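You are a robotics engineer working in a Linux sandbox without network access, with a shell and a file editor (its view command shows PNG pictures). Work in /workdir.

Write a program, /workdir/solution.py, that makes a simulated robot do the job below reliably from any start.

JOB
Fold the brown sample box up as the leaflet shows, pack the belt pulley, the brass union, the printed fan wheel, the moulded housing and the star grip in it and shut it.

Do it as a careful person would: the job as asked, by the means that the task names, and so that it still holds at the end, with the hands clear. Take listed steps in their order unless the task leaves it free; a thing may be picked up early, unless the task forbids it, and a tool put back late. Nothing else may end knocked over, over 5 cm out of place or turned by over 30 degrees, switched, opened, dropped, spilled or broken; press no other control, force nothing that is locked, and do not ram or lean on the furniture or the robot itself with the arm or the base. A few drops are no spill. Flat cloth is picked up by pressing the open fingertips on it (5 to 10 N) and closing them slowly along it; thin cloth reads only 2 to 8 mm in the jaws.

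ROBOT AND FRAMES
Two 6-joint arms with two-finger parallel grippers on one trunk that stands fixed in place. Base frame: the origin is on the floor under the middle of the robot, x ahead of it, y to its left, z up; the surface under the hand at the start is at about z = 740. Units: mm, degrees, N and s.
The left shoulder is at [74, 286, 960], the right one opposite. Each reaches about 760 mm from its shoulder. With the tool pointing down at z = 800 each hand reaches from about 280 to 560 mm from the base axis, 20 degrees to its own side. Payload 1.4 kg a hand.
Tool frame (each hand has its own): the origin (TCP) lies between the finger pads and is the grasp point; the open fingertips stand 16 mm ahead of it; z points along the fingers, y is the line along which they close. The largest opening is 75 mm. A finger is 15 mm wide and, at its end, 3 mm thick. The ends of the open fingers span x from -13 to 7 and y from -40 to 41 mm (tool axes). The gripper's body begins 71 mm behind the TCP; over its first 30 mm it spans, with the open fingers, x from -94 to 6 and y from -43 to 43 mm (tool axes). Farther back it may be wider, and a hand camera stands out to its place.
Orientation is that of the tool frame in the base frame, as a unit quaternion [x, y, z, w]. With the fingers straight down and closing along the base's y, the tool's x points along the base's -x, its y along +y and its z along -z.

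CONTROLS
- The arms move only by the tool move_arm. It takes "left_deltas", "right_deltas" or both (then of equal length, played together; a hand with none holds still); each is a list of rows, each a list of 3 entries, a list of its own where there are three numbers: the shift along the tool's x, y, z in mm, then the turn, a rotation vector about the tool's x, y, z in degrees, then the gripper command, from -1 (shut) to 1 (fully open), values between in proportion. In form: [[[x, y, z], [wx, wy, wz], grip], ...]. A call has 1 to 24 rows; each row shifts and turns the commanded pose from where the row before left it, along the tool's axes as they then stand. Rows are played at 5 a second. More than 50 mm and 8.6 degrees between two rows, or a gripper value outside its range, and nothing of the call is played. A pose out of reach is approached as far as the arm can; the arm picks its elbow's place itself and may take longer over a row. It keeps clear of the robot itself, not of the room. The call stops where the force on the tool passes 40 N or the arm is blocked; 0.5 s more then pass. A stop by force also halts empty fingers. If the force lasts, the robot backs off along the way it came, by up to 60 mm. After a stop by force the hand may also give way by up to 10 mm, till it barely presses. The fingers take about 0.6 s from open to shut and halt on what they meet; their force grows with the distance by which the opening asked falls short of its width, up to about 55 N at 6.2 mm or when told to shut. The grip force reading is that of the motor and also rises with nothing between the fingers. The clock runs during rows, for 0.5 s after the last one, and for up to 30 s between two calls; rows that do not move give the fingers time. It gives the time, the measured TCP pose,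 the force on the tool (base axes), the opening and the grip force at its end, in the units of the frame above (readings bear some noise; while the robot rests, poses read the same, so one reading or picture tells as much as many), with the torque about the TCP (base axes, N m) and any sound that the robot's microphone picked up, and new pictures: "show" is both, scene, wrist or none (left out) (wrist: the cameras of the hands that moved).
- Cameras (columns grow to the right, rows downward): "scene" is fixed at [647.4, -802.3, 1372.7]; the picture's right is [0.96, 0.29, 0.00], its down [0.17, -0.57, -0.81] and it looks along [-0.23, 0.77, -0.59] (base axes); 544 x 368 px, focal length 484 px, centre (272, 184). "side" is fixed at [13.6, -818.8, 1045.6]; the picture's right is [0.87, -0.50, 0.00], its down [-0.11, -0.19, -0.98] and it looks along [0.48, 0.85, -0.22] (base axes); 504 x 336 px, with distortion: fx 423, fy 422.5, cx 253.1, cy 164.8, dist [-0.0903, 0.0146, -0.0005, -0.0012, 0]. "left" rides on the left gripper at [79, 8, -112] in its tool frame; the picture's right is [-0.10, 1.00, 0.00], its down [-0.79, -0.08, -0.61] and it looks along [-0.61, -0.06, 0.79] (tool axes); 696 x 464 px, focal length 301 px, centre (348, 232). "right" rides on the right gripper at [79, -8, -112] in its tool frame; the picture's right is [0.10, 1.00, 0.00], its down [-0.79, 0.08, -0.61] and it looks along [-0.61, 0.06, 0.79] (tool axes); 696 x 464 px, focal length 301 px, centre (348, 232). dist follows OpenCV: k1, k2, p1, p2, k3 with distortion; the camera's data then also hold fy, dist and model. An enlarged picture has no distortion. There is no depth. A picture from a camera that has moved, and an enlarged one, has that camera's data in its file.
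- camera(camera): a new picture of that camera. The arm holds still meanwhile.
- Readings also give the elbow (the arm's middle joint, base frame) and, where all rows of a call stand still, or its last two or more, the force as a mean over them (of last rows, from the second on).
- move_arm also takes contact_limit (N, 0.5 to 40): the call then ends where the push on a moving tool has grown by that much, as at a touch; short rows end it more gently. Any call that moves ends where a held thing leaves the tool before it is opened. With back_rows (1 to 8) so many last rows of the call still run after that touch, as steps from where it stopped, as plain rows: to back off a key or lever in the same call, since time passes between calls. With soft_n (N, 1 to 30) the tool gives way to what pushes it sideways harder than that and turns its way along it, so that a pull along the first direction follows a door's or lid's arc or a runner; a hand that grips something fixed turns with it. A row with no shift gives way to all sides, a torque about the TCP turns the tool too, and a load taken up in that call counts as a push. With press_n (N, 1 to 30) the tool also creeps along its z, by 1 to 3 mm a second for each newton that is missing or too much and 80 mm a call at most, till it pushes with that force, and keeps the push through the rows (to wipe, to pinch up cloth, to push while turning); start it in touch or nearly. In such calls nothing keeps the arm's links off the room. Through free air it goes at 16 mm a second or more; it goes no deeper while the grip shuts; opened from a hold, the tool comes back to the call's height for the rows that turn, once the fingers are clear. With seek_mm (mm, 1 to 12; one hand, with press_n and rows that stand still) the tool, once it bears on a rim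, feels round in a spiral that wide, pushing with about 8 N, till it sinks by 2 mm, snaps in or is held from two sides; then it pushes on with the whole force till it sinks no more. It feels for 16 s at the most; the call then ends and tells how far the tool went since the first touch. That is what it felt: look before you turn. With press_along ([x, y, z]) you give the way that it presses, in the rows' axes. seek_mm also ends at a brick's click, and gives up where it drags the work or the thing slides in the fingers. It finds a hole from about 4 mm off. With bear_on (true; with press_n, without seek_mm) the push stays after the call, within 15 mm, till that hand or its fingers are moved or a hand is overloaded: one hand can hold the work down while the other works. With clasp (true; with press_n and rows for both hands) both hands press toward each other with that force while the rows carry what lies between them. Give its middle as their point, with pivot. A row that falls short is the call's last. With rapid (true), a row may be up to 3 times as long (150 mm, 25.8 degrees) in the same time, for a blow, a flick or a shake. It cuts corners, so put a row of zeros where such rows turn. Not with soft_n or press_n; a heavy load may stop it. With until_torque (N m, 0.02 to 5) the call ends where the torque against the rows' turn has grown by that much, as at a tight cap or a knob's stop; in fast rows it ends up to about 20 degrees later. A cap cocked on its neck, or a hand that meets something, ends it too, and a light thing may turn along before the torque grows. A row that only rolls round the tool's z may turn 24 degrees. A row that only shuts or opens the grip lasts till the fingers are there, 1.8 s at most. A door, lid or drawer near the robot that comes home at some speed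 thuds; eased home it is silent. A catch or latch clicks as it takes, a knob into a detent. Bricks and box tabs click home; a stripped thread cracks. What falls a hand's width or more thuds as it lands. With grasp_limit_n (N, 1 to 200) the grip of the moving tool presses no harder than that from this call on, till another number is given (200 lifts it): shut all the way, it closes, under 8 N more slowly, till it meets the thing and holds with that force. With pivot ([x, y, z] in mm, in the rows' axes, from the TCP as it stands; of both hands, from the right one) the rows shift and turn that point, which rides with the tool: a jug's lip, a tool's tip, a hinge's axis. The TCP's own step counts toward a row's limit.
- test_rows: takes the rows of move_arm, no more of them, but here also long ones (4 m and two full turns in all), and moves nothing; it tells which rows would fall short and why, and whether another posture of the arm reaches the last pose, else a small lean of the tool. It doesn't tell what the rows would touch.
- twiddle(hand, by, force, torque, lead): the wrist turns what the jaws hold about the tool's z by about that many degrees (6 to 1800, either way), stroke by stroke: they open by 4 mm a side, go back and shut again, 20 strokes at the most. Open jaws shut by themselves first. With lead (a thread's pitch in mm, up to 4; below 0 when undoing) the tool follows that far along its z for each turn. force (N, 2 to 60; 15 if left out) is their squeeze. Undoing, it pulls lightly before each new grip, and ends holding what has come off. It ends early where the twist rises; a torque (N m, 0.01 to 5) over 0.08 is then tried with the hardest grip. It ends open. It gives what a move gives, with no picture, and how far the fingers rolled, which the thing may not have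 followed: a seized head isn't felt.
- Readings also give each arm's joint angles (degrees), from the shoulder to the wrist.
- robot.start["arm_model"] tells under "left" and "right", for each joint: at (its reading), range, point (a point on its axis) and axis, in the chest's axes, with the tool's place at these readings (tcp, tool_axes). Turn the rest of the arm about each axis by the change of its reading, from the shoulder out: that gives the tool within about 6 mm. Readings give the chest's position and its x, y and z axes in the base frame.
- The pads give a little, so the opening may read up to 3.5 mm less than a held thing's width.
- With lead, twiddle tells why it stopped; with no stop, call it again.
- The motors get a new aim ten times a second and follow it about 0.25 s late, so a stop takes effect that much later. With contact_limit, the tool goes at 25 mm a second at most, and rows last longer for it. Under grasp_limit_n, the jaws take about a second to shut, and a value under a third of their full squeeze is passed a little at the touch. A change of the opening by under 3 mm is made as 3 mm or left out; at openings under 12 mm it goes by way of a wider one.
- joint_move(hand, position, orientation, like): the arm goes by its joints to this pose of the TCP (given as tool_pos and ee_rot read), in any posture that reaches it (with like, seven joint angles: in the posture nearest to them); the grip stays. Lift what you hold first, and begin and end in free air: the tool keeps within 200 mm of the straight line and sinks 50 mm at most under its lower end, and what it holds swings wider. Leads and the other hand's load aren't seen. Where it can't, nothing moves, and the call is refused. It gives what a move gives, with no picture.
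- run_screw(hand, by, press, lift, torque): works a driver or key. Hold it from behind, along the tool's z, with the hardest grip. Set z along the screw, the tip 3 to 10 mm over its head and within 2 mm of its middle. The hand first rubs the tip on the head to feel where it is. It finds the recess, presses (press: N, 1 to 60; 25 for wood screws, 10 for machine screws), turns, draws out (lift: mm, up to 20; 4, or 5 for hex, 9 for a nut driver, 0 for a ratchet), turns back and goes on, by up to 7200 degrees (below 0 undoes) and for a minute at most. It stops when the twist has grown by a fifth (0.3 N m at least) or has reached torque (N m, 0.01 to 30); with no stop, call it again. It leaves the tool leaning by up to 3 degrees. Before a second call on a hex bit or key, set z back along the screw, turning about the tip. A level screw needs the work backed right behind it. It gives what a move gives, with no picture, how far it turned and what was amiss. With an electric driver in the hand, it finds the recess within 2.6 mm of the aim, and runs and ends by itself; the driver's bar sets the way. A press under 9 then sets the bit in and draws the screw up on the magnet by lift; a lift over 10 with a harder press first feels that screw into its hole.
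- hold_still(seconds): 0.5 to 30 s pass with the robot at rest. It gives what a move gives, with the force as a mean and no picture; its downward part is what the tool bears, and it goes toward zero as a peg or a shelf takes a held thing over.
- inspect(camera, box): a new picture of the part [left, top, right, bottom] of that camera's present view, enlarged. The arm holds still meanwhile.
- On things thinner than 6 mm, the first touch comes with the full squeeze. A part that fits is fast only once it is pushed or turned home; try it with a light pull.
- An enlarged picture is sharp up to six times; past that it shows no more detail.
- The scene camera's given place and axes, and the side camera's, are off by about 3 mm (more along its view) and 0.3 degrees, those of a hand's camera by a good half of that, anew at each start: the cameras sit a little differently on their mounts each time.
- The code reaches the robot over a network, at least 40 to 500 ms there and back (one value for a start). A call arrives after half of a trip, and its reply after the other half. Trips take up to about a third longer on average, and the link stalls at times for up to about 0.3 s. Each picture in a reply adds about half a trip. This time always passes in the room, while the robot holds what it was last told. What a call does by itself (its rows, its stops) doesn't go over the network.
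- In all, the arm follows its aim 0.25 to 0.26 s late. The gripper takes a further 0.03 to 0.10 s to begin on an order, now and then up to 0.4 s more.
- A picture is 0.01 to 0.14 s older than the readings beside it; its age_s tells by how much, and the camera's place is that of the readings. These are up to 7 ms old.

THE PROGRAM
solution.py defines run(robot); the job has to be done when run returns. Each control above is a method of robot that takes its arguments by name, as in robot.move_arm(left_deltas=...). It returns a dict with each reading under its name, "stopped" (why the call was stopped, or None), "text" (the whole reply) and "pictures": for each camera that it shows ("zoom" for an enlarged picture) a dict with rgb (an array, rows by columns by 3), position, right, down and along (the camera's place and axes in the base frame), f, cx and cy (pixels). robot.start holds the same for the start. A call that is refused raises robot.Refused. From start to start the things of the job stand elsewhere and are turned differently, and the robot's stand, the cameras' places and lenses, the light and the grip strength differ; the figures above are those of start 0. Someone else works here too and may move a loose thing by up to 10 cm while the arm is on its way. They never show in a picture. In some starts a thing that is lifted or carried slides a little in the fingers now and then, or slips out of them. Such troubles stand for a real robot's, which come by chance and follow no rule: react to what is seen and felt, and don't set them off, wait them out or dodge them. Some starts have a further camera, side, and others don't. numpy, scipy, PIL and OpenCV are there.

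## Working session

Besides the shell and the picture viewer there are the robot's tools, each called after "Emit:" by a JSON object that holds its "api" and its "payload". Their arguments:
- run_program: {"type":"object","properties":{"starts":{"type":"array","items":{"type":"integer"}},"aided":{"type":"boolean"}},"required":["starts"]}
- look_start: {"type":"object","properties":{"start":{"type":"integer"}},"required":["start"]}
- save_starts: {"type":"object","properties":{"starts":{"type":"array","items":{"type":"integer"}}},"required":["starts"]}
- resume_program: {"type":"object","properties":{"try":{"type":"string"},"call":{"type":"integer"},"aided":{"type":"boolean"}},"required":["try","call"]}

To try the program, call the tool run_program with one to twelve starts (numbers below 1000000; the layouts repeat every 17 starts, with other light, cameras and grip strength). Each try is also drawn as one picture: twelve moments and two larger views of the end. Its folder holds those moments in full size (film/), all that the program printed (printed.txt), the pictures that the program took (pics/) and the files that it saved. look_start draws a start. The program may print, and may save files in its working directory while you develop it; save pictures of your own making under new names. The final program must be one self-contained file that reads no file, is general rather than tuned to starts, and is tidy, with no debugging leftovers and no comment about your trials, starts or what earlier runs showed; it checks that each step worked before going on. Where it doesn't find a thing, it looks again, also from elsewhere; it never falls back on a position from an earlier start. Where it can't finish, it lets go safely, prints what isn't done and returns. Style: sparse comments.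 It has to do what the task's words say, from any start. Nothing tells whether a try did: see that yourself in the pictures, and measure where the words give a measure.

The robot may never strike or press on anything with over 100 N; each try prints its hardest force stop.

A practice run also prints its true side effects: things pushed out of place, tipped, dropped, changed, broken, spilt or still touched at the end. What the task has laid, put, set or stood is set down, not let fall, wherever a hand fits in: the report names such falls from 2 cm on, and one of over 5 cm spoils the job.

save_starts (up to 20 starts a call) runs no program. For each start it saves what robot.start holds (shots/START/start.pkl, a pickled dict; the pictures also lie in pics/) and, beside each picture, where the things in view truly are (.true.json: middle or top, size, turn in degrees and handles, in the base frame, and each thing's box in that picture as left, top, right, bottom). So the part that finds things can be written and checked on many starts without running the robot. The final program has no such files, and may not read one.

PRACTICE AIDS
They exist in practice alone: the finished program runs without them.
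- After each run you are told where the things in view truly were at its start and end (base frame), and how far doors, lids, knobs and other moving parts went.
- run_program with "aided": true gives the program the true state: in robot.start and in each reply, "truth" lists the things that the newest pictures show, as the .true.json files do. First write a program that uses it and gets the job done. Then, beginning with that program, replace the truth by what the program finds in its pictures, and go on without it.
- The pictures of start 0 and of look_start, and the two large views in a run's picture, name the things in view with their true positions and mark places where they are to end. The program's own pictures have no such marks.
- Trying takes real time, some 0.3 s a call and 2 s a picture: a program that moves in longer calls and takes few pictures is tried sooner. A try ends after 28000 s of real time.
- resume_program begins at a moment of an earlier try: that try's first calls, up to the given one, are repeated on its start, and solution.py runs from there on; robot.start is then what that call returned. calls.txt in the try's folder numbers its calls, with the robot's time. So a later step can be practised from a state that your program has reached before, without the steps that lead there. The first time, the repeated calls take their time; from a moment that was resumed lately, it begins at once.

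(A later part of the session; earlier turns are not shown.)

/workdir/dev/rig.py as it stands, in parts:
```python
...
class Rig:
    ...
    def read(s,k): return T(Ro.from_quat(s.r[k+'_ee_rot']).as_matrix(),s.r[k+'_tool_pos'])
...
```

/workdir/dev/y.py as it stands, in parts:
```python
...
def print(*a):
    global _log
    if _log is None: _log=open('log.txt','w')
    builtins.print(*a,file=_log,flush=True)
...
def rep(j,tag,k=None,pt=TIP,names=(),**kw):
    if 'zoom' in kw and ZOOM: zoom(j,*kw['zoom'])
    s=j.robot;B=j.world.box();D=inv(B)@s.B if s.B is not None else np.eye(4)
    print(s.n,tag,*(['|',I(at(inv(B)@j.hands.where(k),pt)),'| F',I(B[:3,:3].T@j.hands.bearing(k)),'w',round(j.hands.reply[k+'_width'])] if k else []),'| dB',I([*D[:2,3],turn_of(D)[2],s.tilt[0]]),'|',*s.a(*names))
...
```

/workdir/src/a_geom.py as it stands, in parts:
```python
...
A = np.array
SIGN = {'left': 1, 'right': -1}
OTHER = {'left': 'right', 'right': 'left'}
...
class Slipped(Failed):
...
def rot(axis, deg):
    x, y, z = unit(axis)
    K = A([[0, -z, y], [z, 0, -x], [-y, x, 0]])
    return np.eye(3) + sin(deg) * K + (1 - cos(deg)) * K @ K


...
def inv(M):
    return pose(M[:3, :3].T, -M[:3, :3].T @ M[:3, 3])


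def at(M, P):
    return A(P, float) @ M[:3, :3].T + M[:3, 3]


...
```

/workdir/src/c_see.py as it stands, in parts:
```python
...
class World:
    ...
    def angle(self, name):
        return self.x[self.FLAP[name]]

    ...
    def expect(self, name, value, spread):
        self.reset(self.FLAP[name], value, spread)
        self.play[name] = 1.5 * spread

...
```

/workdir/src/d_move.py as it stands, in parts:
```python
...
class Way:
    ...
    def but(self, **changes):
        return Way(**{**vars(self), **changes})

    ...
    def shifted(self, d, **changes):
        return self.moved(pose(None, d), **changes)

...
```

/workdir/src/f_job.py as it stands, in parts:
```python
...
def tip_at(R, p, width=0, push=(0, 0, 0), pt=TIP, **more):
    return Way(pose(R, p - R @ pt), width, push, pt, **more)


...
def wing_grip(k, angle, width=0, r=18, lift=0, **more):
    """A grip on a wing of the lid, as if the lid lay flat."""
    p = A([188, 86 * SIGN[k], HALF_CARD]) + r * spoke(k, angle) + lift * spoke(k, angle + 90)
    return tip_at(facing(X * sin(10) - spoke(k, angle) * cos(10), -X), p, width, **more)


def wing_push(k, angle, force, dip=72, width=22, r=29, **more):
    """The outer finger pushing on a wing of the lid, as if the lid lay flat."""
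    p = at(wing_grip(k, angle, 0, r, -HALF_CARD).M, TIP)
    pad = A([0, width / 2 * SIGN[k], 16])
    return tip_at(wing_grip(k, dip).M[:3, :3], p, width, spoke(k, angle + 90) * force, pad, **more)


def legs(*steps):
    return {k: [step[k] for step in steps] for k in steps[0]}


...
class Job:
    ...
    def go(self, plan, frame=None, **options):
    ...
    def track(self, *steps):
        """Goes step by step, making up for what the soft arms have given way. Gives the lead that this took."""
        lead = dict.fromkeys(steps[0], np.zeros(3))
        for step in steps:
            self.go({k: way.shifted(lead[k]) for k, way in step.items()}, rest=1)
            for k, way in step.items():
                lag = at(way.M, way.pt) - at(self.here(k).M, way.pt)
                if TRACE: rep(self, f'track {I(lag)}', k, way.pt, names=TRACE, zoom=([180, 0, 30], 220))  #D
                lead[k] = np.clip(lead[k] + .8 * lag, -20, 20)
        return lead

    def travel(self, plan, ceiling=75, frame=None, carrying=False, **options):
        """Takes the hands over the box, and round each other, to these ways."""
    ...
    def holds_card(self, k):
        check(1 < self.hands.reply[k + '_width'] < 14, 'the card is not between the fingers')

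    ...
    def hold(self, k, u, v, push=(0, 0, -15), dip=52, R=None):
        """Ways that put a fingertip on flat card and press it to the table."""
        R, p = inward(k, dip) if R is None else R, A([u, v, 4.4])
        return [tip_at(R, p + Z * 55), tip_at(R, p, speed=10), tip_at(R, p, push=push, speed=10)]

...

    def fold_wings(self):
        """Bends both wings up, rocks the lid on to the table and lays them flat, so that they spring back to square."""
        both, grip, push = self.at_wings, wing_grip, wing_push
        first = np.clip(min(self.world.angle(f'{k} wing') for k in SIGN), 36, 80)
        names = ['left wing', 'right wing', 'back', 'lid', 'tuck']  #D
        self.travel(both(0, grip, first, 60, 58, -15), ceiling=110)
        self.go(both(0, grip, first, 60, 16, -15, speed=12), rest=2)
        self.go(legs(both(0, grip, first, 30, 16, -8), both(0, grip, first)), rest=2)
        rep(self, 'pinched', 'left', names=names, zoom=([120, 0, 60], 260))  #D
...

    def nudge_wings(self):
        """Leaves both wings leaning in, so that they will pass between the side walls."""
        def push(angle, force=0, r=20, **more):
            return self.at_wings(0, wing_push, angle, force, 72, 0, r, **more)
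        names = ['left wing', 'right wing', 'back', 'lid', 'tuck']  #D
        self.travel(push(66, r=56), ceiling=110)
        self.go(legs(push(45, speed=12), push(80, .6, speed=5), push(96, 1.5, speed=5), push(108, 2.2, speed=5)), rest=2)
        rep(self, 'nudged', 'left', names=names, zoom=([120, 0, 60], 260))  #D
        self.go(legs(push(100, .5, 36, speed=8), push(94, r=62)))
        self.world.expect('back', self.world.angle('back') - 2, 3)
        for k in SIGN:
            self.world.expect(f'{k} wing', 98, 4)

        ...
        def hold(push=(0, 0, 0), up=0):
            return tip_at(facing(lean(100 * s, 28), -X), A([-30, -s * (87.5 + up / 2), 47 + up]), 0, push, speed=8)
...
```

View /workdir/tmp/a.png

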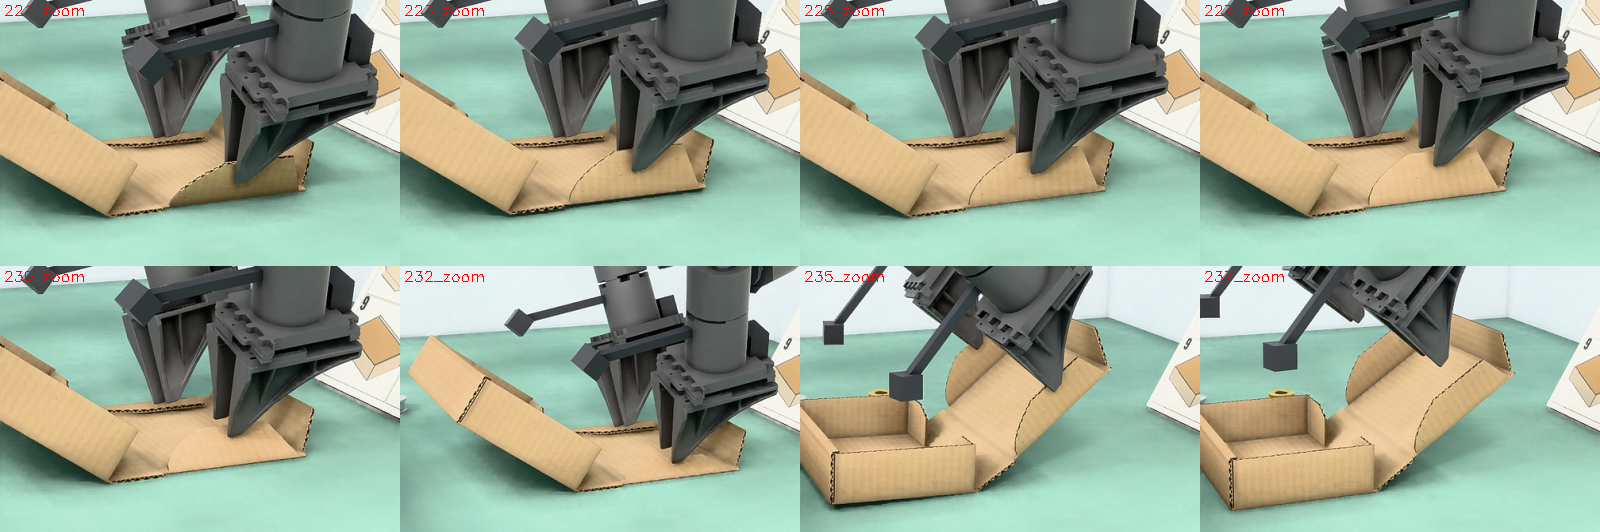

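```bash
cd /workdir && python3 - <<'E'
p='src/f_job.py';s=open(p).read()
def R(a,b):
    global s
    assert s.count(a)==1,(s.count(a),a)
    s=s.replace(a,b)
R("lead[k] = np.clip(lead[k] + .8 * lag, -20, 20)","lead[k] = np.clip(lead[k] + lag * [.8, .8, 0], -20, 20)")
a=s.index("    def fold_wings(self):");b=s.index("    def nudge_wings")
s=s[:a]+'''    def flatten_wing(self, k, hold):
        """With the lid on the table: pushes a wing over till it lies on the lid."""
        s, push = SIGN[k], partial(wing_push, k)
        names = ['left wing', 'right wing']  #D
        self.go({OTHER[k]: hold.but(push=(0, 2.5 * s, -16)), k: push(66, 2, 68, 14, 22, speed=4)})
        rep(self, 'open', k, push(66, 2, 68, 14).pt, names=names, zoom=([180, 0, 30], 220))  #D
        for low in LOWS:
            lead = self.track(*[{k: push(a, 6.3, r=r - low, speed=5)} for a, r in ((80, 22), (100, 22), (120, 24), (140, 27))])[k]
            rep(self, f'lead {I(lead)}', k, names=names)  #D
            if lead[1] * s < 14:
                break
            self.go({k: [push(120, 0, r=55), push(50, 0, 68, 50, 68), push(35, 0, 68, 50, 50), push(35, 0, 68, 50, 22, speed=8)]})
        self.go({k: [push(158, 5.8, speed=5), push(174, 12, speed=5)], OTHER[k]: hold.but(push=(0, s, -12))}, rest=2)
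        rep(self, 'flat', k, names=names, zoom=([120, 0, 60], 260))  #D

    def fold_wings(self):
        """Bends both wings up, rocks the lid on to the table and lays them flat, so that they spring back to square."""
        both, first = self.at_wings, {k: np.clip(self.world.angle(f'{k} wing'), 36, 80) for k in SIGN}

        def grip(k, t, *args, **more):
            return wing_grip(k, first[k] + (80 - first[k]) * t, *args, **more)
        names = ['left wing', 'right wing', 'back', 'lid', 'tuck']  #D
        self.travel(both(0, grip, 0, 60, 58, -15), ceiling=110)
        self.go(both(0, grip, 0, 60, 16, -15, speed=12), rest=2)
        self.go(legs(both(0, grip, 0, 30, 16, -8), both(0, grip, 0)), rest=2)
        rep(self, 'pinched', 'left', names=names, zoom=([120, 0, 60], 260))  #D
        for k in SIGN:
            self.holds_card(k)
        self.go(legs(*[both(t, grip, t, speed=15) for t in (.25, .5, .75, 1)]), rest=1)
        rep(self, 'rocked', 'left', names=names, zoom=([120, 0, 60], 260))  #D
        self.flatten_wing('left', grip('right', 1, speed=8))
        self.flatten_wing('right', wing_push('left', 174, 0))
        self.go(legs(*[both(1, wing_push, a, f, speed=8) for a, f in ((160, 3), (130, 1.5), (105, .5), (90, 0))],
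                     both(1, grip, 1, 22, 22, 4), both(1, grip, 1, 0, 22)), rest=2)
        self.go(legs(*[both(t, grip, 1, 0, 22, speed=15) for t in (.66, .33, 0)]), rest=1)
        rep(self, 'rocked back', 'left', names=names, zoom=([120, 0, 60], 260))  #D
        self.go(legs(both(0, grip, 1, 26, 22), both(0, grip, 1, 26, 22), both(0, grip, 1, 26, 62)))
        self.world.expect('back', self.world.angle('back') - 4, 3)
        for k in SIGN:
            self.world.expect(f'{k} wing', 82, 4)
        rep(self, 'rest', names=names, zoom=([120, 0, 60], 260))  #D

'''+s[b:]
open(p,'w').write(s)
E
dev/b from=069_start7:wings until=wings "TRACE=['left wing','right wing']" TRIES=1 ZOOM=False "LOWS=(-13,0,2)"
```

```text
resume 069_start7 call 158
```

Emit:
{"api": "resume_program", "payload": {"try": "069_start7", "call": 158, "aided": true}}

```text
start 7: the program ran to its end; ended at 535 s after 25 calls; force stops 0; side effects: none; picture: runs/071_start7/film.png
truly, at the start (base frame, mm): brown sample box middle [347.0, -33.0, 741.0], turned -110.0 degrees; belt pulley middle [299.0, 173.0, 748.0], turned -94.0 degrees; brown sample box inside top [348.0, -34.0, 743.0], turned -110.0 degrees; brass union middle [406.0, 222.0, 749.0], turned 9.0 degrees; printed fan wheel middle [250.0, -296.0, 749.0], turned -75.0 degrees; moulded housing middle [396.0, -290.0, 748.0], turned 62.0 degrees; star grip middle [314.0, -336.0, 749.0], turned -97.0 degrees; brown sample box left front ear middle [296.0, 106.0, 741.0], turned to -0.0 degrees (shut 90.0, open 0.0); brown sample box left side middle [385.0, 74.0, 741.0], turned to 0.0 degrees (shut 90.0, open 0.0); brown sample box front wall middle [260.0, -2.0, 741.0], turned to -0.0 degrees (shut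 90.0, open 0.0); brown sample box right side middle [308.0, -141.0, 741.0], turned to 0.0 degrees (shut 90.0, open 0.0); brown sample box right back ear middle [394.0, -172.0, 741.0], turned to 0.0 degrees (shut 90.0, open 0.0); brown sample box wall top middle [236.0, 6.0, 741.0], turned to -0.0 degrees (shut 90.0, open 0.0); brown sample box inner wall middle [212.0, 15.0, 741.0], turned to 0.0 degrees (shut 90.0, open 0.0); brown sample box right front ear middle [219.0, -109.0, 741.0], turned to -0.0 degrees (shut 90.0, open 0.0); brown sample box left back ear middle [471.0, 43.0, 741.0], turned to 0.0 degrees (shut 90.0, open 0.0)
truly, at the end (base frame, mm): brown sample box middle [335.0, 10.0, 741.0], turned -88.0 degrees; belt pulley middle [299.0, 238.0, 748.0], turned -96.0 degrees; brown sample box inside top [337.0, 10.0, 743.0], turned -88.0 degrees; brass union middle [406.0, 222.0, 749.0], turned 9.0 degrees; printed fan wheel middle [250.0, -296.0, 749.0], turned -75.0 degrees; moulded housing middle [396.0, -290.0, 748.0], turned 62.0 degrees; star grip middle [314.0, -336.0, 749.0], turned -97.0 degrees; brown sample box left lid wing middle [484.0, 104.0, 819.0], turned to 83.8 degrees (shut 90.0, open 0.0); brown sample box right lid wing middle [490.0, -75.0, 819.0], turned to 79.7 degrees (shut 90.0, open 0.0); brown sample box left back ear middle [399.0, 78.0, 764.0], turned to 89.0 degrees (shut 90.0, open 0.0); brown sample box right back ear middle [403.0, -54.0, 764.0], turned to 89.2 degrees (shut 90.0, open 0.0); brown sample box lid middle [494.0, 15.0, 803.0], turned to -0.5 degrees (shut 90.0, open 0.0); brown sample box lid flap middle [544.0, 16.0, 857.0], turned to 64.7 degrees (shut 90.0, open 0.0); brown sample box right side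 middle [338.0, -81.0, 764.0], turned to 90.6 degrees (shut 90.0, open 0.0); brown sample box back wall middle [423.0, 13.0, 754.0], turned to 34.8 degrees (shut 90.0, open 0.0); brown sample box left side middle [333.0, 102.0, 764.0], turned to 90.0 degrees (shut 90.0, open 0.0)
truly, parts that move: brown sample box left front ear turns from 90 (shut) to 0 (open) degrees: -0 at the start, -0 to -0 on the way, -0 at the end; brown sample box left side turns from 90 (shut) to 0 (open) degrees: 0 at the start, 0 to 90.1 on the way, 90 at the end; brown sample box front wall turns from 90 (shut) to 0 (open) degrees: -0 at the start, -0 to -0 on the way, -0 at the end; brown sample box right side turns from 90 (shut) to 0 (open) degrees: 0 at the start, 0 to 90.8 on the way, 90.6 at the end; brown sample box right back ear turns from 90 (shut) to 0 (open) degrees: 0 at the start, 0 to 90.2 on the way, 89.2 at the end; brown sample box wall top turns from 90 (shut) to 0 (open) degrees: -0 at the start, -0 to -0 on the way, -0 at the end; brown sample box inner wall turns from 90 (shut) to 0 (open) degrees: 0 at the start, 0 to 0 on the way, 0 at the end; brown sample box right front ear turns from 90 (shut) to 0 (open) degrees: -0 at the start, -0 to -0 on the way, -0 at the end
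```

```bash
cd /workdir && dev/lg | cut -c1-130 | grep -v "CLASH.*box"
```

```text
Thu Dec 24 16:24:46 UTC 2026
== runs/071_start7
# wings 158 473
161 pinched | 155 103 84 | F -1 -1 1 w 2 | dB -6 10 1 0 | 36.1 35.7 37.7 1.8 65.0
162 rocked | 193 88 23 | F -7 2 -3 w 2 | dB 7 12 -0 34 | 79.5 79.4 34.5 -0.3 64.8
163 open | 189 95 19 | F -10 1 2 w 14 | dB 6 9 1 35 | 60.7 80.8
164 track -1 6 -2 | 189 87 37 | F 2 -6 0 w 22 | dB 6 5 1 35 | 79.1 85.1
165 track -1 -2 -0 | 189 83 36 | F 1 -5 -0 w 22 | dB 6 6 1 35 | 90.6 84.5
166 track -0 -9 11 | 188 78 23 | F 2 -7 -2 w 22 | dB 5 7 1 34 | 108.5 80.7
167 track 2 -4 11 | 186 60 17 | F 2 -4 -3 w 22 | dB 5 7 1 35 | 152.1 80.7
167 lead -0 -7 0 | 186 49 20 | F 2 -4 -3 w 22 | dB 5 7 1 35 | 152.1 80.7
168 flat | 185 45 14 | F 1 -1 -14 w 21 | dB 5 7 1 35 | 172.0 80.7
169 open | 176 -95 10 | F -0 1 3 w 14 | dB 5 7 1 35 | 172.0 68.3
170 track 9 -33 -7 | 179 -61 43 | F -0 0 1 w 22 | dB 5 7 1 35 | 172.0 53.5
171 track 0 -23 -8 | 188 -58 44 | F -6 -2 0 w 22 | dB 5 7 1 35 | 172.0 51.7
172 track 4 -11 4 | 184 -58 30 | F 2 1 0 w 22 | dB 5 7 1 35 | 172.0 51.7
173 track 5 3 16 | 183 -59 12 | F -3 -0 0 w 22 | dB 5 7 1 35 | 172.0 51.7
173 lead 14 -18 0 | 183 -49 16 | F -3 -0 0 w 22 | dB 5 7 1 35 | 172.0 51.7
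175 track 3 -5 1 | 185 -87 22 | F -8 4 3 w 23 | dB 5 7 1 35 | 172.0 103.3
176 track 3 2 2 | 185 -85 21 | F 1 6 -0 w 23 | dB 5 7 1 35 | 172.0 107.5
177 track 3 4 4 | 185 -79 18 | F 2 6 -3 w 23 | dB 5 7 1 35 | 172.0 127.0
178 track 2 6 9 | 186 -72 11 | F 4 5 -4 w 22 | dB 5 7 1 35 | 172.0 154.5
178 lead 9 5 0 | 186 -61 14 | F 4 5 -4 w 22 | dB 5 7 1 35 | 172.0 154.5
179 flat | 187 -59 10 | F 1 3 -14 w 22 | dB 5 7 1 35 | 172.0 172.0
181 rocked back | 147 93 89 | F -2 1 1 w 2 | dB -10 11 2 1 | 80.1 79.9 34.4 6.2 64.7
182 rest | dB -10 11 2 0 | 83.8 79.7 34.8 -0.5 64.7
183 seen 82 77 | dB -7 9 1 0 | 83.8 79.7
```

```bash
cd /workdir && python3 - <<'E'
p='src/f_job.py';s=open(p).read()
def R(a,b):
    global s
    assert s.count(a)==1,(s.count(a),a)
    s=s.replace(a,b)
R("for low in LOWS:","for low in range(3):")
R("k: push(66, 2, 68, 14, 22, speed=4)})","k: push(66, 2, 68, r=22, speed=4)})")
R("rep(self, 'open', k, push(66, 2, 68, 14).pt,","rep(self, 'open', k, push(66, 2, 68).pt,")
open(p,'w').write(s)
E
cat > tmp/h_drop.py <<'E'
_put=Job.put;_cnt=[0]
def put2(self,k,way,o):
    _cnt[0]+=1
    if _cnt[0] not in DROPS: return _put(self,k,way,o)
    u,v=DROPS[_cnt[0]];s,R=SIGN[k],way.M[:3,:3]
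    goal=tip_at(rot(Z,90*s-np.degrees(np.arctan2(R[1,0],R[0,0])))@R,A([u,v*s,64]),0)
    self.travel({k:goal},28,carrying=True)
    self.go({k:[goal.but(width=60)]*3+[goal]*3})
    rep(self,'dropped',k)
    raise Slipped('test')
Job.put=put2
_rep=rep
def rep(j,tag,*a,**kw):
    _rep(j,tag,*a,**kw)
    if tag in('put','slipped') or tag.startswith('took'):
        B=j.robot.B;print('    ',*[n[:5]+':'+I(at(inv(B),t['centre']))+f"/{t.get('tilt',0):.0f}" for n,t in j.robot.things.items() if 'box' not in n and 'centre' in t])
E
dev/b from=069_start7:wings add=tmp/h_drop.py ZOOM=False "DROPS={1:(-22,70),3:(-22,92),5:(10,40)}"
```

```text
resume 069_start7 call 158
```

Emit:
{"api": "resume_program", "payload": {"try": "069_start7", "call": 158, "aided": true}}

```text
start 7: the program ran to its end; ended at 709 s after 100 calls; force stops 0; side effects: none; picture: runs/072_start7/film.png
truly, at the start (base frame, mm): brown sample box middle [347.0, -33.0, 741.0], turned -110.0 degrees; belt pulley middle [299.0, 173.0, 748.0], turned -94.0 degrees; brown sample box inside top [348.0, -34.0, 743.0], turned -110.0 degrees; brass union middle [406.0, 222.0, 749.0], turned 9.0 degrees; printed fan wheel middle [250.0, -296.0, 749.0], turned -75.0 degrees; moulded housing middle [396.0, -290.0, 748.0], turned 62.0 degrees; star grip middle [314.0, -336.0, 749.0], turned -97.0 degrees; brown sample box left front ear middle [296.0, 106.0, 741.0], turned to -0.0 degrees (shut 90.0, open 0.0); brown sample box left side middle [385.0, 74.0, 741.0], turned to 0.0 degrees (shut 90.0, open 0.0); brown sample box front wall middle [260.0, -2.0, 741.0], turned to -0.0 degrees (shut 90.0, open 0.0); brown sample box right side middle [308.0, -141.0, 741.0], turned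 to 0.0 degrees (shut 90.0, open 0.0); brown sample box right back ear middle [394.0, -172.0, 741.0], turned to 0.0 degrees (shut 90.0, open 0.0); brown sample box wall top middle [236.0, 6.0, 741.0], turned to -0.0 degrees (shut 90.0, open 0.0); brown sample box inner wall middle [212.0, 15.0, 741.0], turned to 0.0 degrees (shut 90.0, open 0.0); brown sample box right front ear middle [219.0, -109.0, 741.0], turned to -0.0 degrees (shut 90.0, open 0.0); brown sample box left back ear middle [471.0, 43.0, 741.0], turned to 0.0 degrees (shut 90.0, open 0.0)
truly, at the end (base frame, mm): brown sample box middle [333.0, 31.0, 741.0], turned -87.0 degrees; belt pulley middle [299.0, 238.0, 748.0], turned -96.0 degrees; brown sample box inside top [335.0, 31.0, 743.0], turned -87.0 degrees; brass union middle [406.0, 222.0, 749.0], turned 9.0 degrees; printed fan wheel middle [250.0, -296.0, 749.0], turned -75.0 degrees; moulded housing middle [396.0, -290.0, 748.0], turned 62.0 degrees; star grip middle [314.0, -336.0, 749.0], turned -97.0 degrees; brown sample box left lid wing middle [472.0, 126.0, 827.0], turned to 83.9 degrees (shut 90.0, open 0.0); brown sample box right lid wing middle [484.0, -61.0, 823.0], turned to 46.0 degrees (shut 90.0, open 0.0); brown sample box left back ear middle [396.0, 100.0, 764.0], turned to 88.3 degrees (shut 90.0, open 0.0); brown sample box lid middle [485.0, 38.0, 812.0], turned to 0.5 degrees (shut 90.0, open 0.0); brown sample box right back ear middle [402.0, -32.0, 764.0], turned to 88.8 degrees (shut 90.0, open 0.0); brown sample box lid flap middle [529.0, 40.0, 871.0], turned to 64.4 degrees (shut 90.0, open 0.0); brown sample box back wall middle [419.0, 35.0, 756.0], turned to 39.9 degrees (shut 90.0, open 0.0); brown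 sample box left side middle [329.0, 122.0, 764.0], turned to 89.6 degrees (shut 90.0, open 0.0); brown sample box right side middle [337.0, -60.0, 764.0], turned to 90.3 degrees (shut 90.0, open 0.0)
truly, parts that move: brown sample box left front ear turns from 90 (shut) to 0 (open) degrees: -0 at the start, -0 to 89.6 on the way, 89.6 at the end; brown sample box left side turns from 90 (shut) to 0 (open) degrees: 0 at the start, 0 to 90.1 on the way, 89.6 at the end; brown sample box front wall turns from 90 (shut) to 0 (open) degrees: -0 at the start, -0 to 89.4 on the way, 89.4 at the end; brown sample box right side turns from 90 (shut) to 0 (open) degrees: 0 at the start, 0 to 90.8 on the way, 90.3 at the end; brown sample box right back ear turns from 90 (shut) to 0 (open) degrees: 0 at the start, 0 to 90.2 on the way, 88.8 at the end; brown sample box wall top turns from 90 (shut) to 0 (open) degrees: -0 at the start, -0 to 85.8 on the way, 85.8 at the end; brown sample box inner wall turns from 90 (shut) to 0 (open) degrees: 0 at the start, 0 to 93.2 on the way, 93.2 at the end; brown sample box right front ear turns from 90 (shut) to 0 (open) degrees: -0 at the start, -0 to 89.6 on the way, 89.6 at the end
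```

```bash
cd /workdir && dev/lg | cut -c1-150 | grep -v "CLASH.*box"
```

```text
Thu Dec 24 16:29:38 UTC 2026
== runs/072_start7
# wings 158 473
161 pinched | 156 105 84 | F -1 -1 1 w 2 | dB -4 10 1 0 | 36.4 35.8 37.4 2.0 65.0
162 rocked | 194 89 23 | F 10 -4 -2 w 2 | dB 9 11 -0 34 | 79.5 79.0 34.5 -0.2 64.8
163 open | 190 96 19 | F -4 -1 1 w 22 | dB 8 9 1 34 | 61.1 80.7
167 lead -7 -2 0 | 190 59 21 | F 1 -4 -4 w 22 | dB 8 9 1 34 | 139.1 80.5
168 flat | 191 53 13 | F 0 -4 -13 w 21 | dB 8 9 1 34 | 172.0 80.5
169 open | 176 -95 11 | F -1 1 2 w 22 | dB 8 8 1 34 | 172.0 68.4
173 lead 20 20 0 | 185 -79 2 | F -9 7 -3 w 22 | dB 9 8 1 34 | 172.0 79.4
174 flat | 186 -78 4 | F -1 4 -14 w 22 | dB 8 9 1 34 | 172.0 76.9
176 rocked back | 147 95 91 | F -3 1 1 w 2 | dB -8 12 2 0 | 80.4 79.4 34.6 6.1 64.7
177 rest | dB -11 17 3 0 | 83.9 46.0 37.4 0.6 64.7
  look 178 left [105  12] [  7.4 -10.5  -0. ]
178 seen 88 46 | dB -5 9 2 0 | 83.9 46.0
FAILED 178 the card has sprung back ['check']
186 recovered 341 7 2 89 85 94 36 3 64 91 86 89 82 90 86 86 44 | dB -7 10 1 0 |
190 pinched | 155 93 88 | F -3 1 2 w 2 | dB -6 9 2 0 | 79.3 45.3 34.6 0.0 64.7
191 rocked | 195 91 23 | F 3 -2 -1 w 2 | dB 11 10 2 35 | 80.8 79.0 34.2 -2.1 64.7
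192 open | 187 86 24 | F -4 0 0 w 22 | dB 11 10 2 34 | 102.2 79.5
196 lead 7 20 0 | 187 52 19 | F 2 -1 -2 w 22 | dB 11 10 2 34 | 102.2 79.5
201 lead 6 20 0 | 187 53 20 | F 2 -0 -2 w 22 | dB 11 10 2 34 | 103.4 79.4
206 lead 7 20 0 | 185 53 20 | F 1 -0 -3 w 22 | dB 11 11 2 34 | 103.1 79.4
208 flat | 186 79 6 | F -0 -4 -15 w 22 | dB 11 11 2 34 | 103.7 79.2
209 open | 185 -90 22 | F -12 -3 2 w 22 | dB 5 10 3 34 | 102.9 56.1
213 lead 11 20 0 | 185 -75 4 | F 3 9 -3 w 22 | dB 5 6 3 34 | 102.9 75.4
214 flat | 186 -74 5 | F -2 4 -15 w 22 | dB 5 7 3 34 | 102.9 75.4
216 rocked back | 151 89 88 | F -3 0 1 w 2 | dB -2 12 0 1 | 81.2 77.1 44.7 2.0 64.5
217 rest | dB -5 18 1 0 | 83.9 46.0 40.2 0.6 64.5
  look 218 right [84 29] [ 0.  0. -0.]
  refold right wing 2252 42 46.0
218 seen 82 42 | dB -6 10 1 0 | 83.9 46.0
FAILED 218 the card has sprung back ['check']
226 recovered 342 15 2 89 85 94 39 2 64 90 86 88 83 90 86 88 44 | dB -7 9 1 0 |
230 pinched | 149 91 91 | F 2 -1 0 w 2 | dB -8 8 1 0 | 80.1 44.4 37.4 0.9 64.5
231 rocked | 193 91 24 | F -0 -1 -1 w 2 | dB 8 10 1 34 | 80.7 78.9 34.8 -2.0 64.5
232 open | 186 85 24 | F -10 2 1 w 22 | dB 9 10 1 35 | 100.7 79.8
236 lead 9 20 0 | 186 52 21 | F -5 1 -2 w 22 | dB 9 10 1 35 | 103.2 79.7
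241 lead 7 20 0 | 187 52 21 | F 2 -1 -3 w 22 | dB 9 10 1 35 | 103.5 79.6
246 lead 7 20 0 | 187 52 21 | F 3 -2 -3 w 22 | dB 9 10 1 35 | 103.5 79.5
248 flat | 186 79 7 | F 0 -5 -15 w 22 | dB 9 10 1 35 | 104.6 79.5
249 open | 184 -89 21 | F 1 0 1 w 22 | dB 7 11 2 35 | 103.5 56.4
253 lead 9 20 0 | 184 -76 4 | F 8 9 -4 w 22 | dB 6 9 2 35 | 103.5 76.1
254 flat | 185 -75 5 | F -3 3 -15 w 22 | dB 6 9 1 35 | 103.5 75.7
256 rocked back | 145 90 93 | F -2 1 1 w 2 | dB -3 10 1 0 | 79.2 78.9 48.4 3.2 64.4
257 rest | dB -9 16 1 0 | 83.9 46.0 39.9 0.5 64.4
  look 258 right [83 28] [ 0.  0. -0.]
  refold right wing 2203 42 46.0
258 seen 82 42 | dB -7 10 1 0 | 83.9 46.0
FAILED 258 the card has sprung back ['check']
```

```bash
cd /workdir && python3 - <<'E'
p='src/f_job.py';s=open(p).read()
def R(a,b):
    global s
    assert s.count(a)==1,(s.count(a),a)
    s=s.replace(a,b)
R("lead[k] = np.clip(lead[k] + lag * [.8, .8, 0], -20, 20)","lead[k] = lead[k] + lag * [.8, .8, 0]")
R("way.shifted(lead[k]) for k","way.shifted(np.clip(lead[k], -20, 20)) for k")
a=s.index("    def flatten_wing(self");b=s.index("        self.go({k: [push(158, 5.8")
s=s[:a]+'''    def flatten_wing(self, k, hold):
        """With the lid on the table: pushes a wing over till it lies on the lid."""
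        s, push = SIGN[k], partial(wing_push, k)
        force, outside = 6.3 if self.world.angle(f'{k} wing') < 78 else 3, push(35, 0, 68, 50, 22, speed=8)
        names = ['left wing', 'right wing']  #D
        self.go({OTHER[k]: hold.but(push=(0, 2.5 * s, -16)), k: [push(66, 0, 68, r=22, speed=5), outside]})
        for _ in range(3):
            rep(self, 'open', k, outside.pt, names=names, zoom=([180, 0, 30], 220))  #D
            self.go({k: push(66, 1.5, r=22, speed=6)})
            lead = self.track(*[{k: push(a, force, r=r, speed=5)} for a, r in ((80, 22), (100, 22), (120, 24), (140, 27))])[k]
            rep(self, f'lead {I(lead)}', k, names=names)  #D
            if -32 < lead[1] * s < 14:
                break
            self.go({k: [push(120, 0, r=55), push(50, 0, 68, 50, 68), push(35, 0, 68, 50, 50), outside]})
'''+s[b:]
open(p,'w').write(s)
E
dev/b from=069_start7:wings add=tmp/h_drop.py ZOOM=False "DROPS={1:(-22,70),3:(-22,92),5:(10,40)}" "TRACE=['left wing','right wing']"
```

```text
resume 069_start7 call 158
```

Emit:
{"api": "resume_program", "payload": {"try": "069_start7", "call": 158, "aided": true}}

```text
start 7: the program ran to its end; ended at 866 s after 127 calls; force stops 0; side effects: sample pulley was dropped, not set down; sample fan was dropped, not set down; belt pulley was let fall 5 cm into its place; printed fan wheel was let fall 5 cm into its place; picture: runs/073_start7/film.png
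truly, at the start (base frame, mm): brown sample box middle [347.0, -33.0, 741.0], turned -110.0 degrees; belt pulley middle [299.0, 173.0, 748.0], turned -94.0 degrees; brown sample box inside top [348.0, -34.0, 743.0], turned -110.0 degrees; brass union middle [406.0, 222.0, 749.0], turned 9.0 degrees; printed fan wheel middle [250.0, -296.0, 749.0], turned -75.0 degrees; moulded housing middle [396.0, -290.0, 748.0], turned 62.0 degrees; star grip middle [314.0, -336.0, 749.0], turned -97.0 degrees; brown sample box left front ear middle [296.0, 106.0, 741.0], turned to -0.0 degrees (shut 90.0, open 0.0); brown sample box left side middle [385.0, 74.0, 741.0], turned to 0.0 degrees (shut 90.0, open 0.0); brown sample box front wall middle [260.0, -2.0, 741.0], turned to -0.0 degrees (shut 90.0, open 0.0); brown sample box right side middle [308.0, -141.0, 741.0], turned to 0.0 degrees (shut 90.0, open 0.0); brown sample box right back ear middle [394.0, -172.0, 741.0], turned to 0.0 degrees (shut 90.0, open 0.0); brown sample box wall top middle [236.0, 6.0, 741.0], turned to -0.0 degrees (shut 90.0, open 0.0); brown sample box inner wall middle [212.0, 15.0, 741.0], turned to 0.0 degrees (shut 90.0, open 0.0); brown sample box right front ear middle [219.0, -109.0, 741.0], turned to -0.0 degrees (shut 90.0, open 0.0); brown sample box left back ear middle [471.0, 43.0, 741.0], turned to 0.0 degrees (shut 90.0, open 0.0)
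truly, at the end (base frame, mm): brown sample box middle [334.0, 6.0, 741.0], turned -88.0 degrees; belt pulley middle [308.0, 60.0, 751.0], turned 114.0 degrees; brass union middle [363.0, 30.0, 752.0], turned -148.0 degrees; printed fan wheel middle [312.0, -46.0, 752.0], turned 117.0 degrees; moulded housing middle [311.0, 6.0, 751.0], turned 91.0 degrees; star grip middle [365.0, -17.0, 752.0], turned -32.0 degrees; brown sample box right lid wing middle [341.0, -78.0, 770.0], turned to 100.5 degrees (shut 90.0, open 0.0); brown sample box left lid wing middle [336.0, 89.0, 770.0], turned to 103.2 degrees (shut 90.0, open 0.0); brown sample box left side middle [332.0, 97.0, 764.0], turned to 91.4 degrees (shut 90.0, open 0.0); brown sample box right side middle [336.0, -85.0, 764.0], turned to 90.5 degrees (shut 90.0, open 0.0); brown sample box left back ear middle [398.0, 73.0, 763.0], turned to 89.4 degrees (shut 90.0, open 0.0); brown sample box lid middle [341.0, 6.0, 786.0], turned to 93.0 degrees (shut 90.0, open 0.0); brown sample box back wall middle [404.0, 8.0, 764.0], turned to 87.3 degrees (shut 90.0, open 0.0); brown sample box wall top middle [268.0, 4.0, 787.0], turned to 85.8 degrees (shut 90.0, open 0.0); brown sample box lid flap middle [276.0, 4.0, 768.0], turned to 86.5 degrees (shut 90.0, open 0.0); brown sample box inner wall middle [272.0, 4.0, 765.0], turned to 93.3 degrees (shut 90.0, open 0.0)
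truly, parts that move: brown sample box left front ear turns from 90 (shut) to 0 (open) degrees: -0 at the start, -0 to 89.6 on the way, 89.6 at the end; brown sample box left side turns from 90 (shut) to 0 (open) degrees: 0 at the start, 0 to 91.5 on the way, 91.4 at the end; brown sample box front wall turns from 90 (shut) to 0 (open) degrees: -0 at the start, -0 to 89.4 on the way, 89.4 at the end; brown sample box right side turns from 90 (shut) to 0 (open) degrees: 0 at the start, 0 to 90.8 on the way, 90.5 at the end; brown sample box right back ear turns from 90 (shut) to 0 (open) degrees: 0 at the start, 0 to 90.2 on the way, 89.4 at the end; brown sample box wall top turns from 90 (shut) to 0 (open) degrees: -0 at the start, -0 to 85.8 on the way, 85.8 at the end; brown sample box inner wall turns from 90 (shut) to 0 (open) degrees: 0 at the start, 0 to 93.3 on the way, 93.3 at the end; brown sample box right front ear turns from 90 (shut) to 0 (open) degrees: -0 at the start, -0 to 89.6 on the way, 89.6 at the end
```

```bash
cd /workdir && dev/lg | cut -c1-150 | grep -v "CLASH.*box"
```

```text
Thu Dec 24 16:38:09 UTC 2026
== runs/073_start7
# wings 158 473
161 pinched | 155 103 84 | F -1 -0 1 w 2 | dB -6 10 1 0 | 35.7 35.5 37.9 1.9 65.0
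162 rocked | 193 90 22 | F -14 4 -6 w 2 | dB 7 12 -0 34 | 79.9 79.1 34.0 0.2 64.8
163 open | 188 108 9 | F 10 -3 -1 w 50 | dB 5 7 1 34 | 38.3 80.8
165 track 0 2 1 | 188 89 22 | F -2 -6 0 w 22 | dB 5 7 1 34 | 75.5 81.6
166 track 0 -5 3 | 188 88 21 | F 0 -7 -1 w 22 | dB 5 7 1 34 | 80.5 81.0
167 track 0 -5 2 | 188 80 21 | F 1 -7 -3 w 22 | dB 5 7 1 34 | 105.0 80.9
168 track -0 -2 7 | 188 68 13 | F 2 -5 -4 w 22 | dB 5 7 1 34 | 149.8 80.9
168 lead 0 -7 0 | 188 57 16 | F 2 -5 -4 w 22 | dB 5 7 1 34 | 149.8 80.9
169 flat | 188 55 13 | F -1 -3 -15 w 21 | dB 5 7 1 34 | 172.0 80.7
170 open | 181 -109 6 | F 1 0 0 w 50 | dB 5 7 1 34 | 172.0 47.3
172 track 6 2 5 | 182 -93 18 | F 3 8 2 w 22 | dB 5 7 1 34 | 172.0 86.1
173 track 6 5 6 | 182 -88 17 | F 4 7 -1 w 22 | dB 5 7 1 34 | 172.0 101.8
174 track 6 6 9 | 182 -81 14 | F 7 9 -4 w 22 | dB 5 7 1 34 | 172.0 130.6
175 track 2 -1 11 | 186 -66 9 | F 3 5 -4 w 22 | dB 5 7 1 34 | 172.0 166.8
175 lead 16 10 0 | 186 -55 12 | F 3 5 -4 w 22 | dB 5 7 1 34 | 172.0 166.8
176 flat | 190 -49 11 | F 2 2 -13 w 21 | dB 5 7 1 34 | 172.0 172.0
178 rocked back | 148 91 92 | F -2 1 1 w 2 | dB -9 9 1 2 | 80.3 80.2 34.2 7.0 64.8
179 rest | dB -9 9 1 0 | 83.8 81.3 34.8 -0.4 64.8
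180 seen 82 79 | dB -7 9 1 0 | 83.8 81.3
# pack 180 526
parts l 310 229, 419 210, 398 -303,
  look 183 left [58 14] [-0.  0.  0.]
parts l 312 230,
185 took 312 230 58 | -32 230 0 | F -0 0 -1 w 37 | dB -7 9 1 0 |
     belt :-32 230 9/0 brass:74 213 9/0 print:-91 -302 9/0 mould:55 -299 8/0 star :-28 -344 9/0
187 dropped | -22 69 62 | F 1 -1 -0 w 0 | dB -7 9 1 0 |
187 slipped | -22 69 62 | F 1 -1 -0 w 0 | dB -7 9 1 0 |
     belt :-21 67 11/0 brass:74 213 9/0 print:-91 -302 9/0 mould:55 -299 8/0 star :-28 -344 9/0
parts l 251 -301,
parts r 322 68,
parts l 322 66,
parts l 323 60, 416 -144,
197 took 323 60 59 | -16 62 4 | F -2 2 -2 w 35 | dB -4 10 1 0 |
     belt :-23 66 11/0 brass:73 212 9/0 print:-92 -303 9/0 mould:54 -300 8/0 star :-29 -345 9/0
199 put | -23 50 4 | F 0 1 -3 w 35 | dB -4 10 1 0 |
     belt :-27 54 12/0 brass:73 212 9/0 print:-92 -303 9/0 mould:54 -300 8/0 star :-29 -345 9/0
parts r 317 58,
parts l 421 211, 400 -303,
parts l 420 213,
207 took 420 213 52 | 74 212 1 | F 1 -0 -0 w 34 | dB -9 8 1 0 |
     belt :-25 55 11/0 brass:76 213 9/0 print:-90 -302 9/0 mould:56 -299 8/0 star :-27 -344 9/0
209 dropped | -23 91 62 | F -1 -0 -0 w 30 | dB -9 9 1 0 |
209 slipped | -23 91 62 | F -1 -0 -0 w 30 | dB -9 9 1 0 |
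     belt :-25 54 11/0 brass:-21 90 55/0 print:-90 -303 9/0 mould:56 -300 8/0 star :-27 -345 9/0
SOUND 211 heard: thud
parts l 318 54, 255 -301,
parts r 318 58, 332 178,
parts l 333 174, 401 -302,
parts l 334 175,
219 took 334 175 52 | -13 173 1 | F -0 1 -2 w 34 | dB -10 8 1 0 |
     belt :-25 55 11/0 brass:-12 175 9/0 print:-90 -302 9/0 mould:56 -299 8/0 star :-27 -344 9/0
223 put | 28 24 5 | F 1 -3 -4 w 34 | dB -9 8 1 0 |
     belt :-25 55 11/0 brass:29 23 12/0 print:-90 -302 9/0 mould:56 -299 8/0 star :-27 -344 9/0
parts l 401 -302,
parts r 253 -305, 319 -345,
parts r 253 -303, 316 -343,
229 took 253 -303 57 | -97 -304 3 | F 1 -0 -0 w 36 | dB -10 8 1 0 |
     belt :-25 55 11/0 brass:29 23 12/0 print:-93 -304 9/0 mould:56 -299 8/0 star :-27 -344 9/0
232 dropped | 9 -40 63 | F 1 1 0 w 0 | dB -10 8 1 0 |
232 slipped | 9 -40 63 | F 1 1 0 w 0 | dB -10 8 1 0 |
     belt :-25 55 11/0 brass:29 23 12/0 print:10 -35 12/0 mould:56 -299 8/0 star :-27 -344 9/0
parts l 317 55, 376 24, 354 -35,
parts r 354 -36, 374 27, 317 59,
parts r 320 58, 354 -36, 378 27,
240 took 354 -36 58 | 9 -36 4 | F -0 -0 -0 w 37 | dB -9 8 1 0 |
     belt :-26 55 11/0 brass:28 24 12/0 print:9 -35 12/0 mould:55 -299 8/0 star :-28 -344 9/0
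242 put | -24 -51 4 | F 0 0 -2 w 37 | dB -9 8 1 0 |
     belt :-26 55 11/0 brass:28 24 12/0 print:-24 -51 12/0 mould:55 -299 8/0 star :-28 -344 9/0
parts l 318 54, 376 23, 322 -50,
parts r 321 -51, 374 26, 319 58,
parts r 318 -345,
parts r 400 -301, 317 -345,
252 took 317 -345 48 | -31 -344 3 | F -0 1 -1 w 34 | dB -9 8 1 0 |
     belt :-26 54 11/0 brass:29 23 12/0 print:-23 -52 12/0 mould:55 -299 8/0 star :-27 -344 9/0
255 put | 27 -25 6 | F 0 -1 -4 w 34 | dB -9 8 1 0 |
     belt :-26 54 11/0 brass:29 23 12/0 print:-23 -52 12/0 mould:55 -299 8/0 star :30 -24 12/1
parts r
parts l
parts r 399 -299,
parts r 400 -300,
262 took 400 -300 50 | 53 -299 3 | F -1 -1 -0 w 27 | dB -9 8 1 0 |
     belt :-26 54 11/0 brass:29 23 12/0 print:-23 -52 12/0 mould:53 -297 9/0 star :30 -24 12/0
265 put | -24 1 6 | F -1 -1 -3 w 27 | dB -9 8 1 0 |
     belt :-26 54 11/0 brass:29 23 12/0 print:-23 -52 12/0 mould:-23 0 12/0 star :30 -24 12/0
267 seen  | dB -9 8 1 0 |
# shut 267 805
269 nudged | 156 73 85 | F 2 -1 1 w 0 | dB -9 8 1 0 | 105.3 101.1 28.3 -1.4 64.7
  look 271 left [107  14] [-0.7  0.  -0.1]
271 looked | 93 103 98 | F 0 -0 0 w 75 | dB -9 8 1 0 | 103.6 101.0 28.4
273 astride | -31 86 49 | F 7 0 -14 w 0 | dB -9 8 1 0 | 28.6 -1.4 64.7 (103.6) 101.0
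274 upright | -30 86 49 | F 3 -0 -17 w 0 | dB -9 7 1 0 | (28.6) 23.7 64.7 103.4 100.9
275 l64 -3 -3 -3 | -30 85 48 | F 0 -1 -15 w 0 | dB -9 7 1 0 | (28.6) 67.4 64.5 103.4 100.9
277 push 0.4 -58 50 62 16 50 77 | -21 54 71 | F 3 4 -3 w 75 | dB -9 7 1 0 | 87.6 66.2 97.0 103.4 (100.9)
278 push 1.3 -56 50 63 18 50 78 | -19 54 72 | F 2 2 2 w 75 | dB -9 7 1 0 | 86.3 66.9 97.3 103.4 (100.9)
279 down -60 52 48 14 52 64 | -23 56 58 | F 1 2 -9 w 75 | dB -9 7 1 0 | 87.5 80.6 98.2 106.0 (100.9)
280 forth -59 52 48 14 52 64 | -23 56 58 | F -5 0 -3 w 75 | dB -9 7 1 0 | 87.4 81.1 97.7 106.5 (100.9)
281 off -79 55 62 -4 54 61 | -42 58 63 | F -3 -0 -2 w 75 | dB -9 7 1 0 | 90.6 82.8 95.5 119.0 (100.9)
282 up | -52 58 83 | F -2 -0 1 w 75 | dB -11 6 2 0 | 86.3 84.1 91.5 105.2 (100.9)
283 pressed | -56 -0 52 | F -1 0 -13 w 26 | dB -11 6 2 0 | (86.3) 93.0 86.5 103.2 100.5
285 seen 87 91 | dB -9 8 2 0 | 87.3 93.0
```

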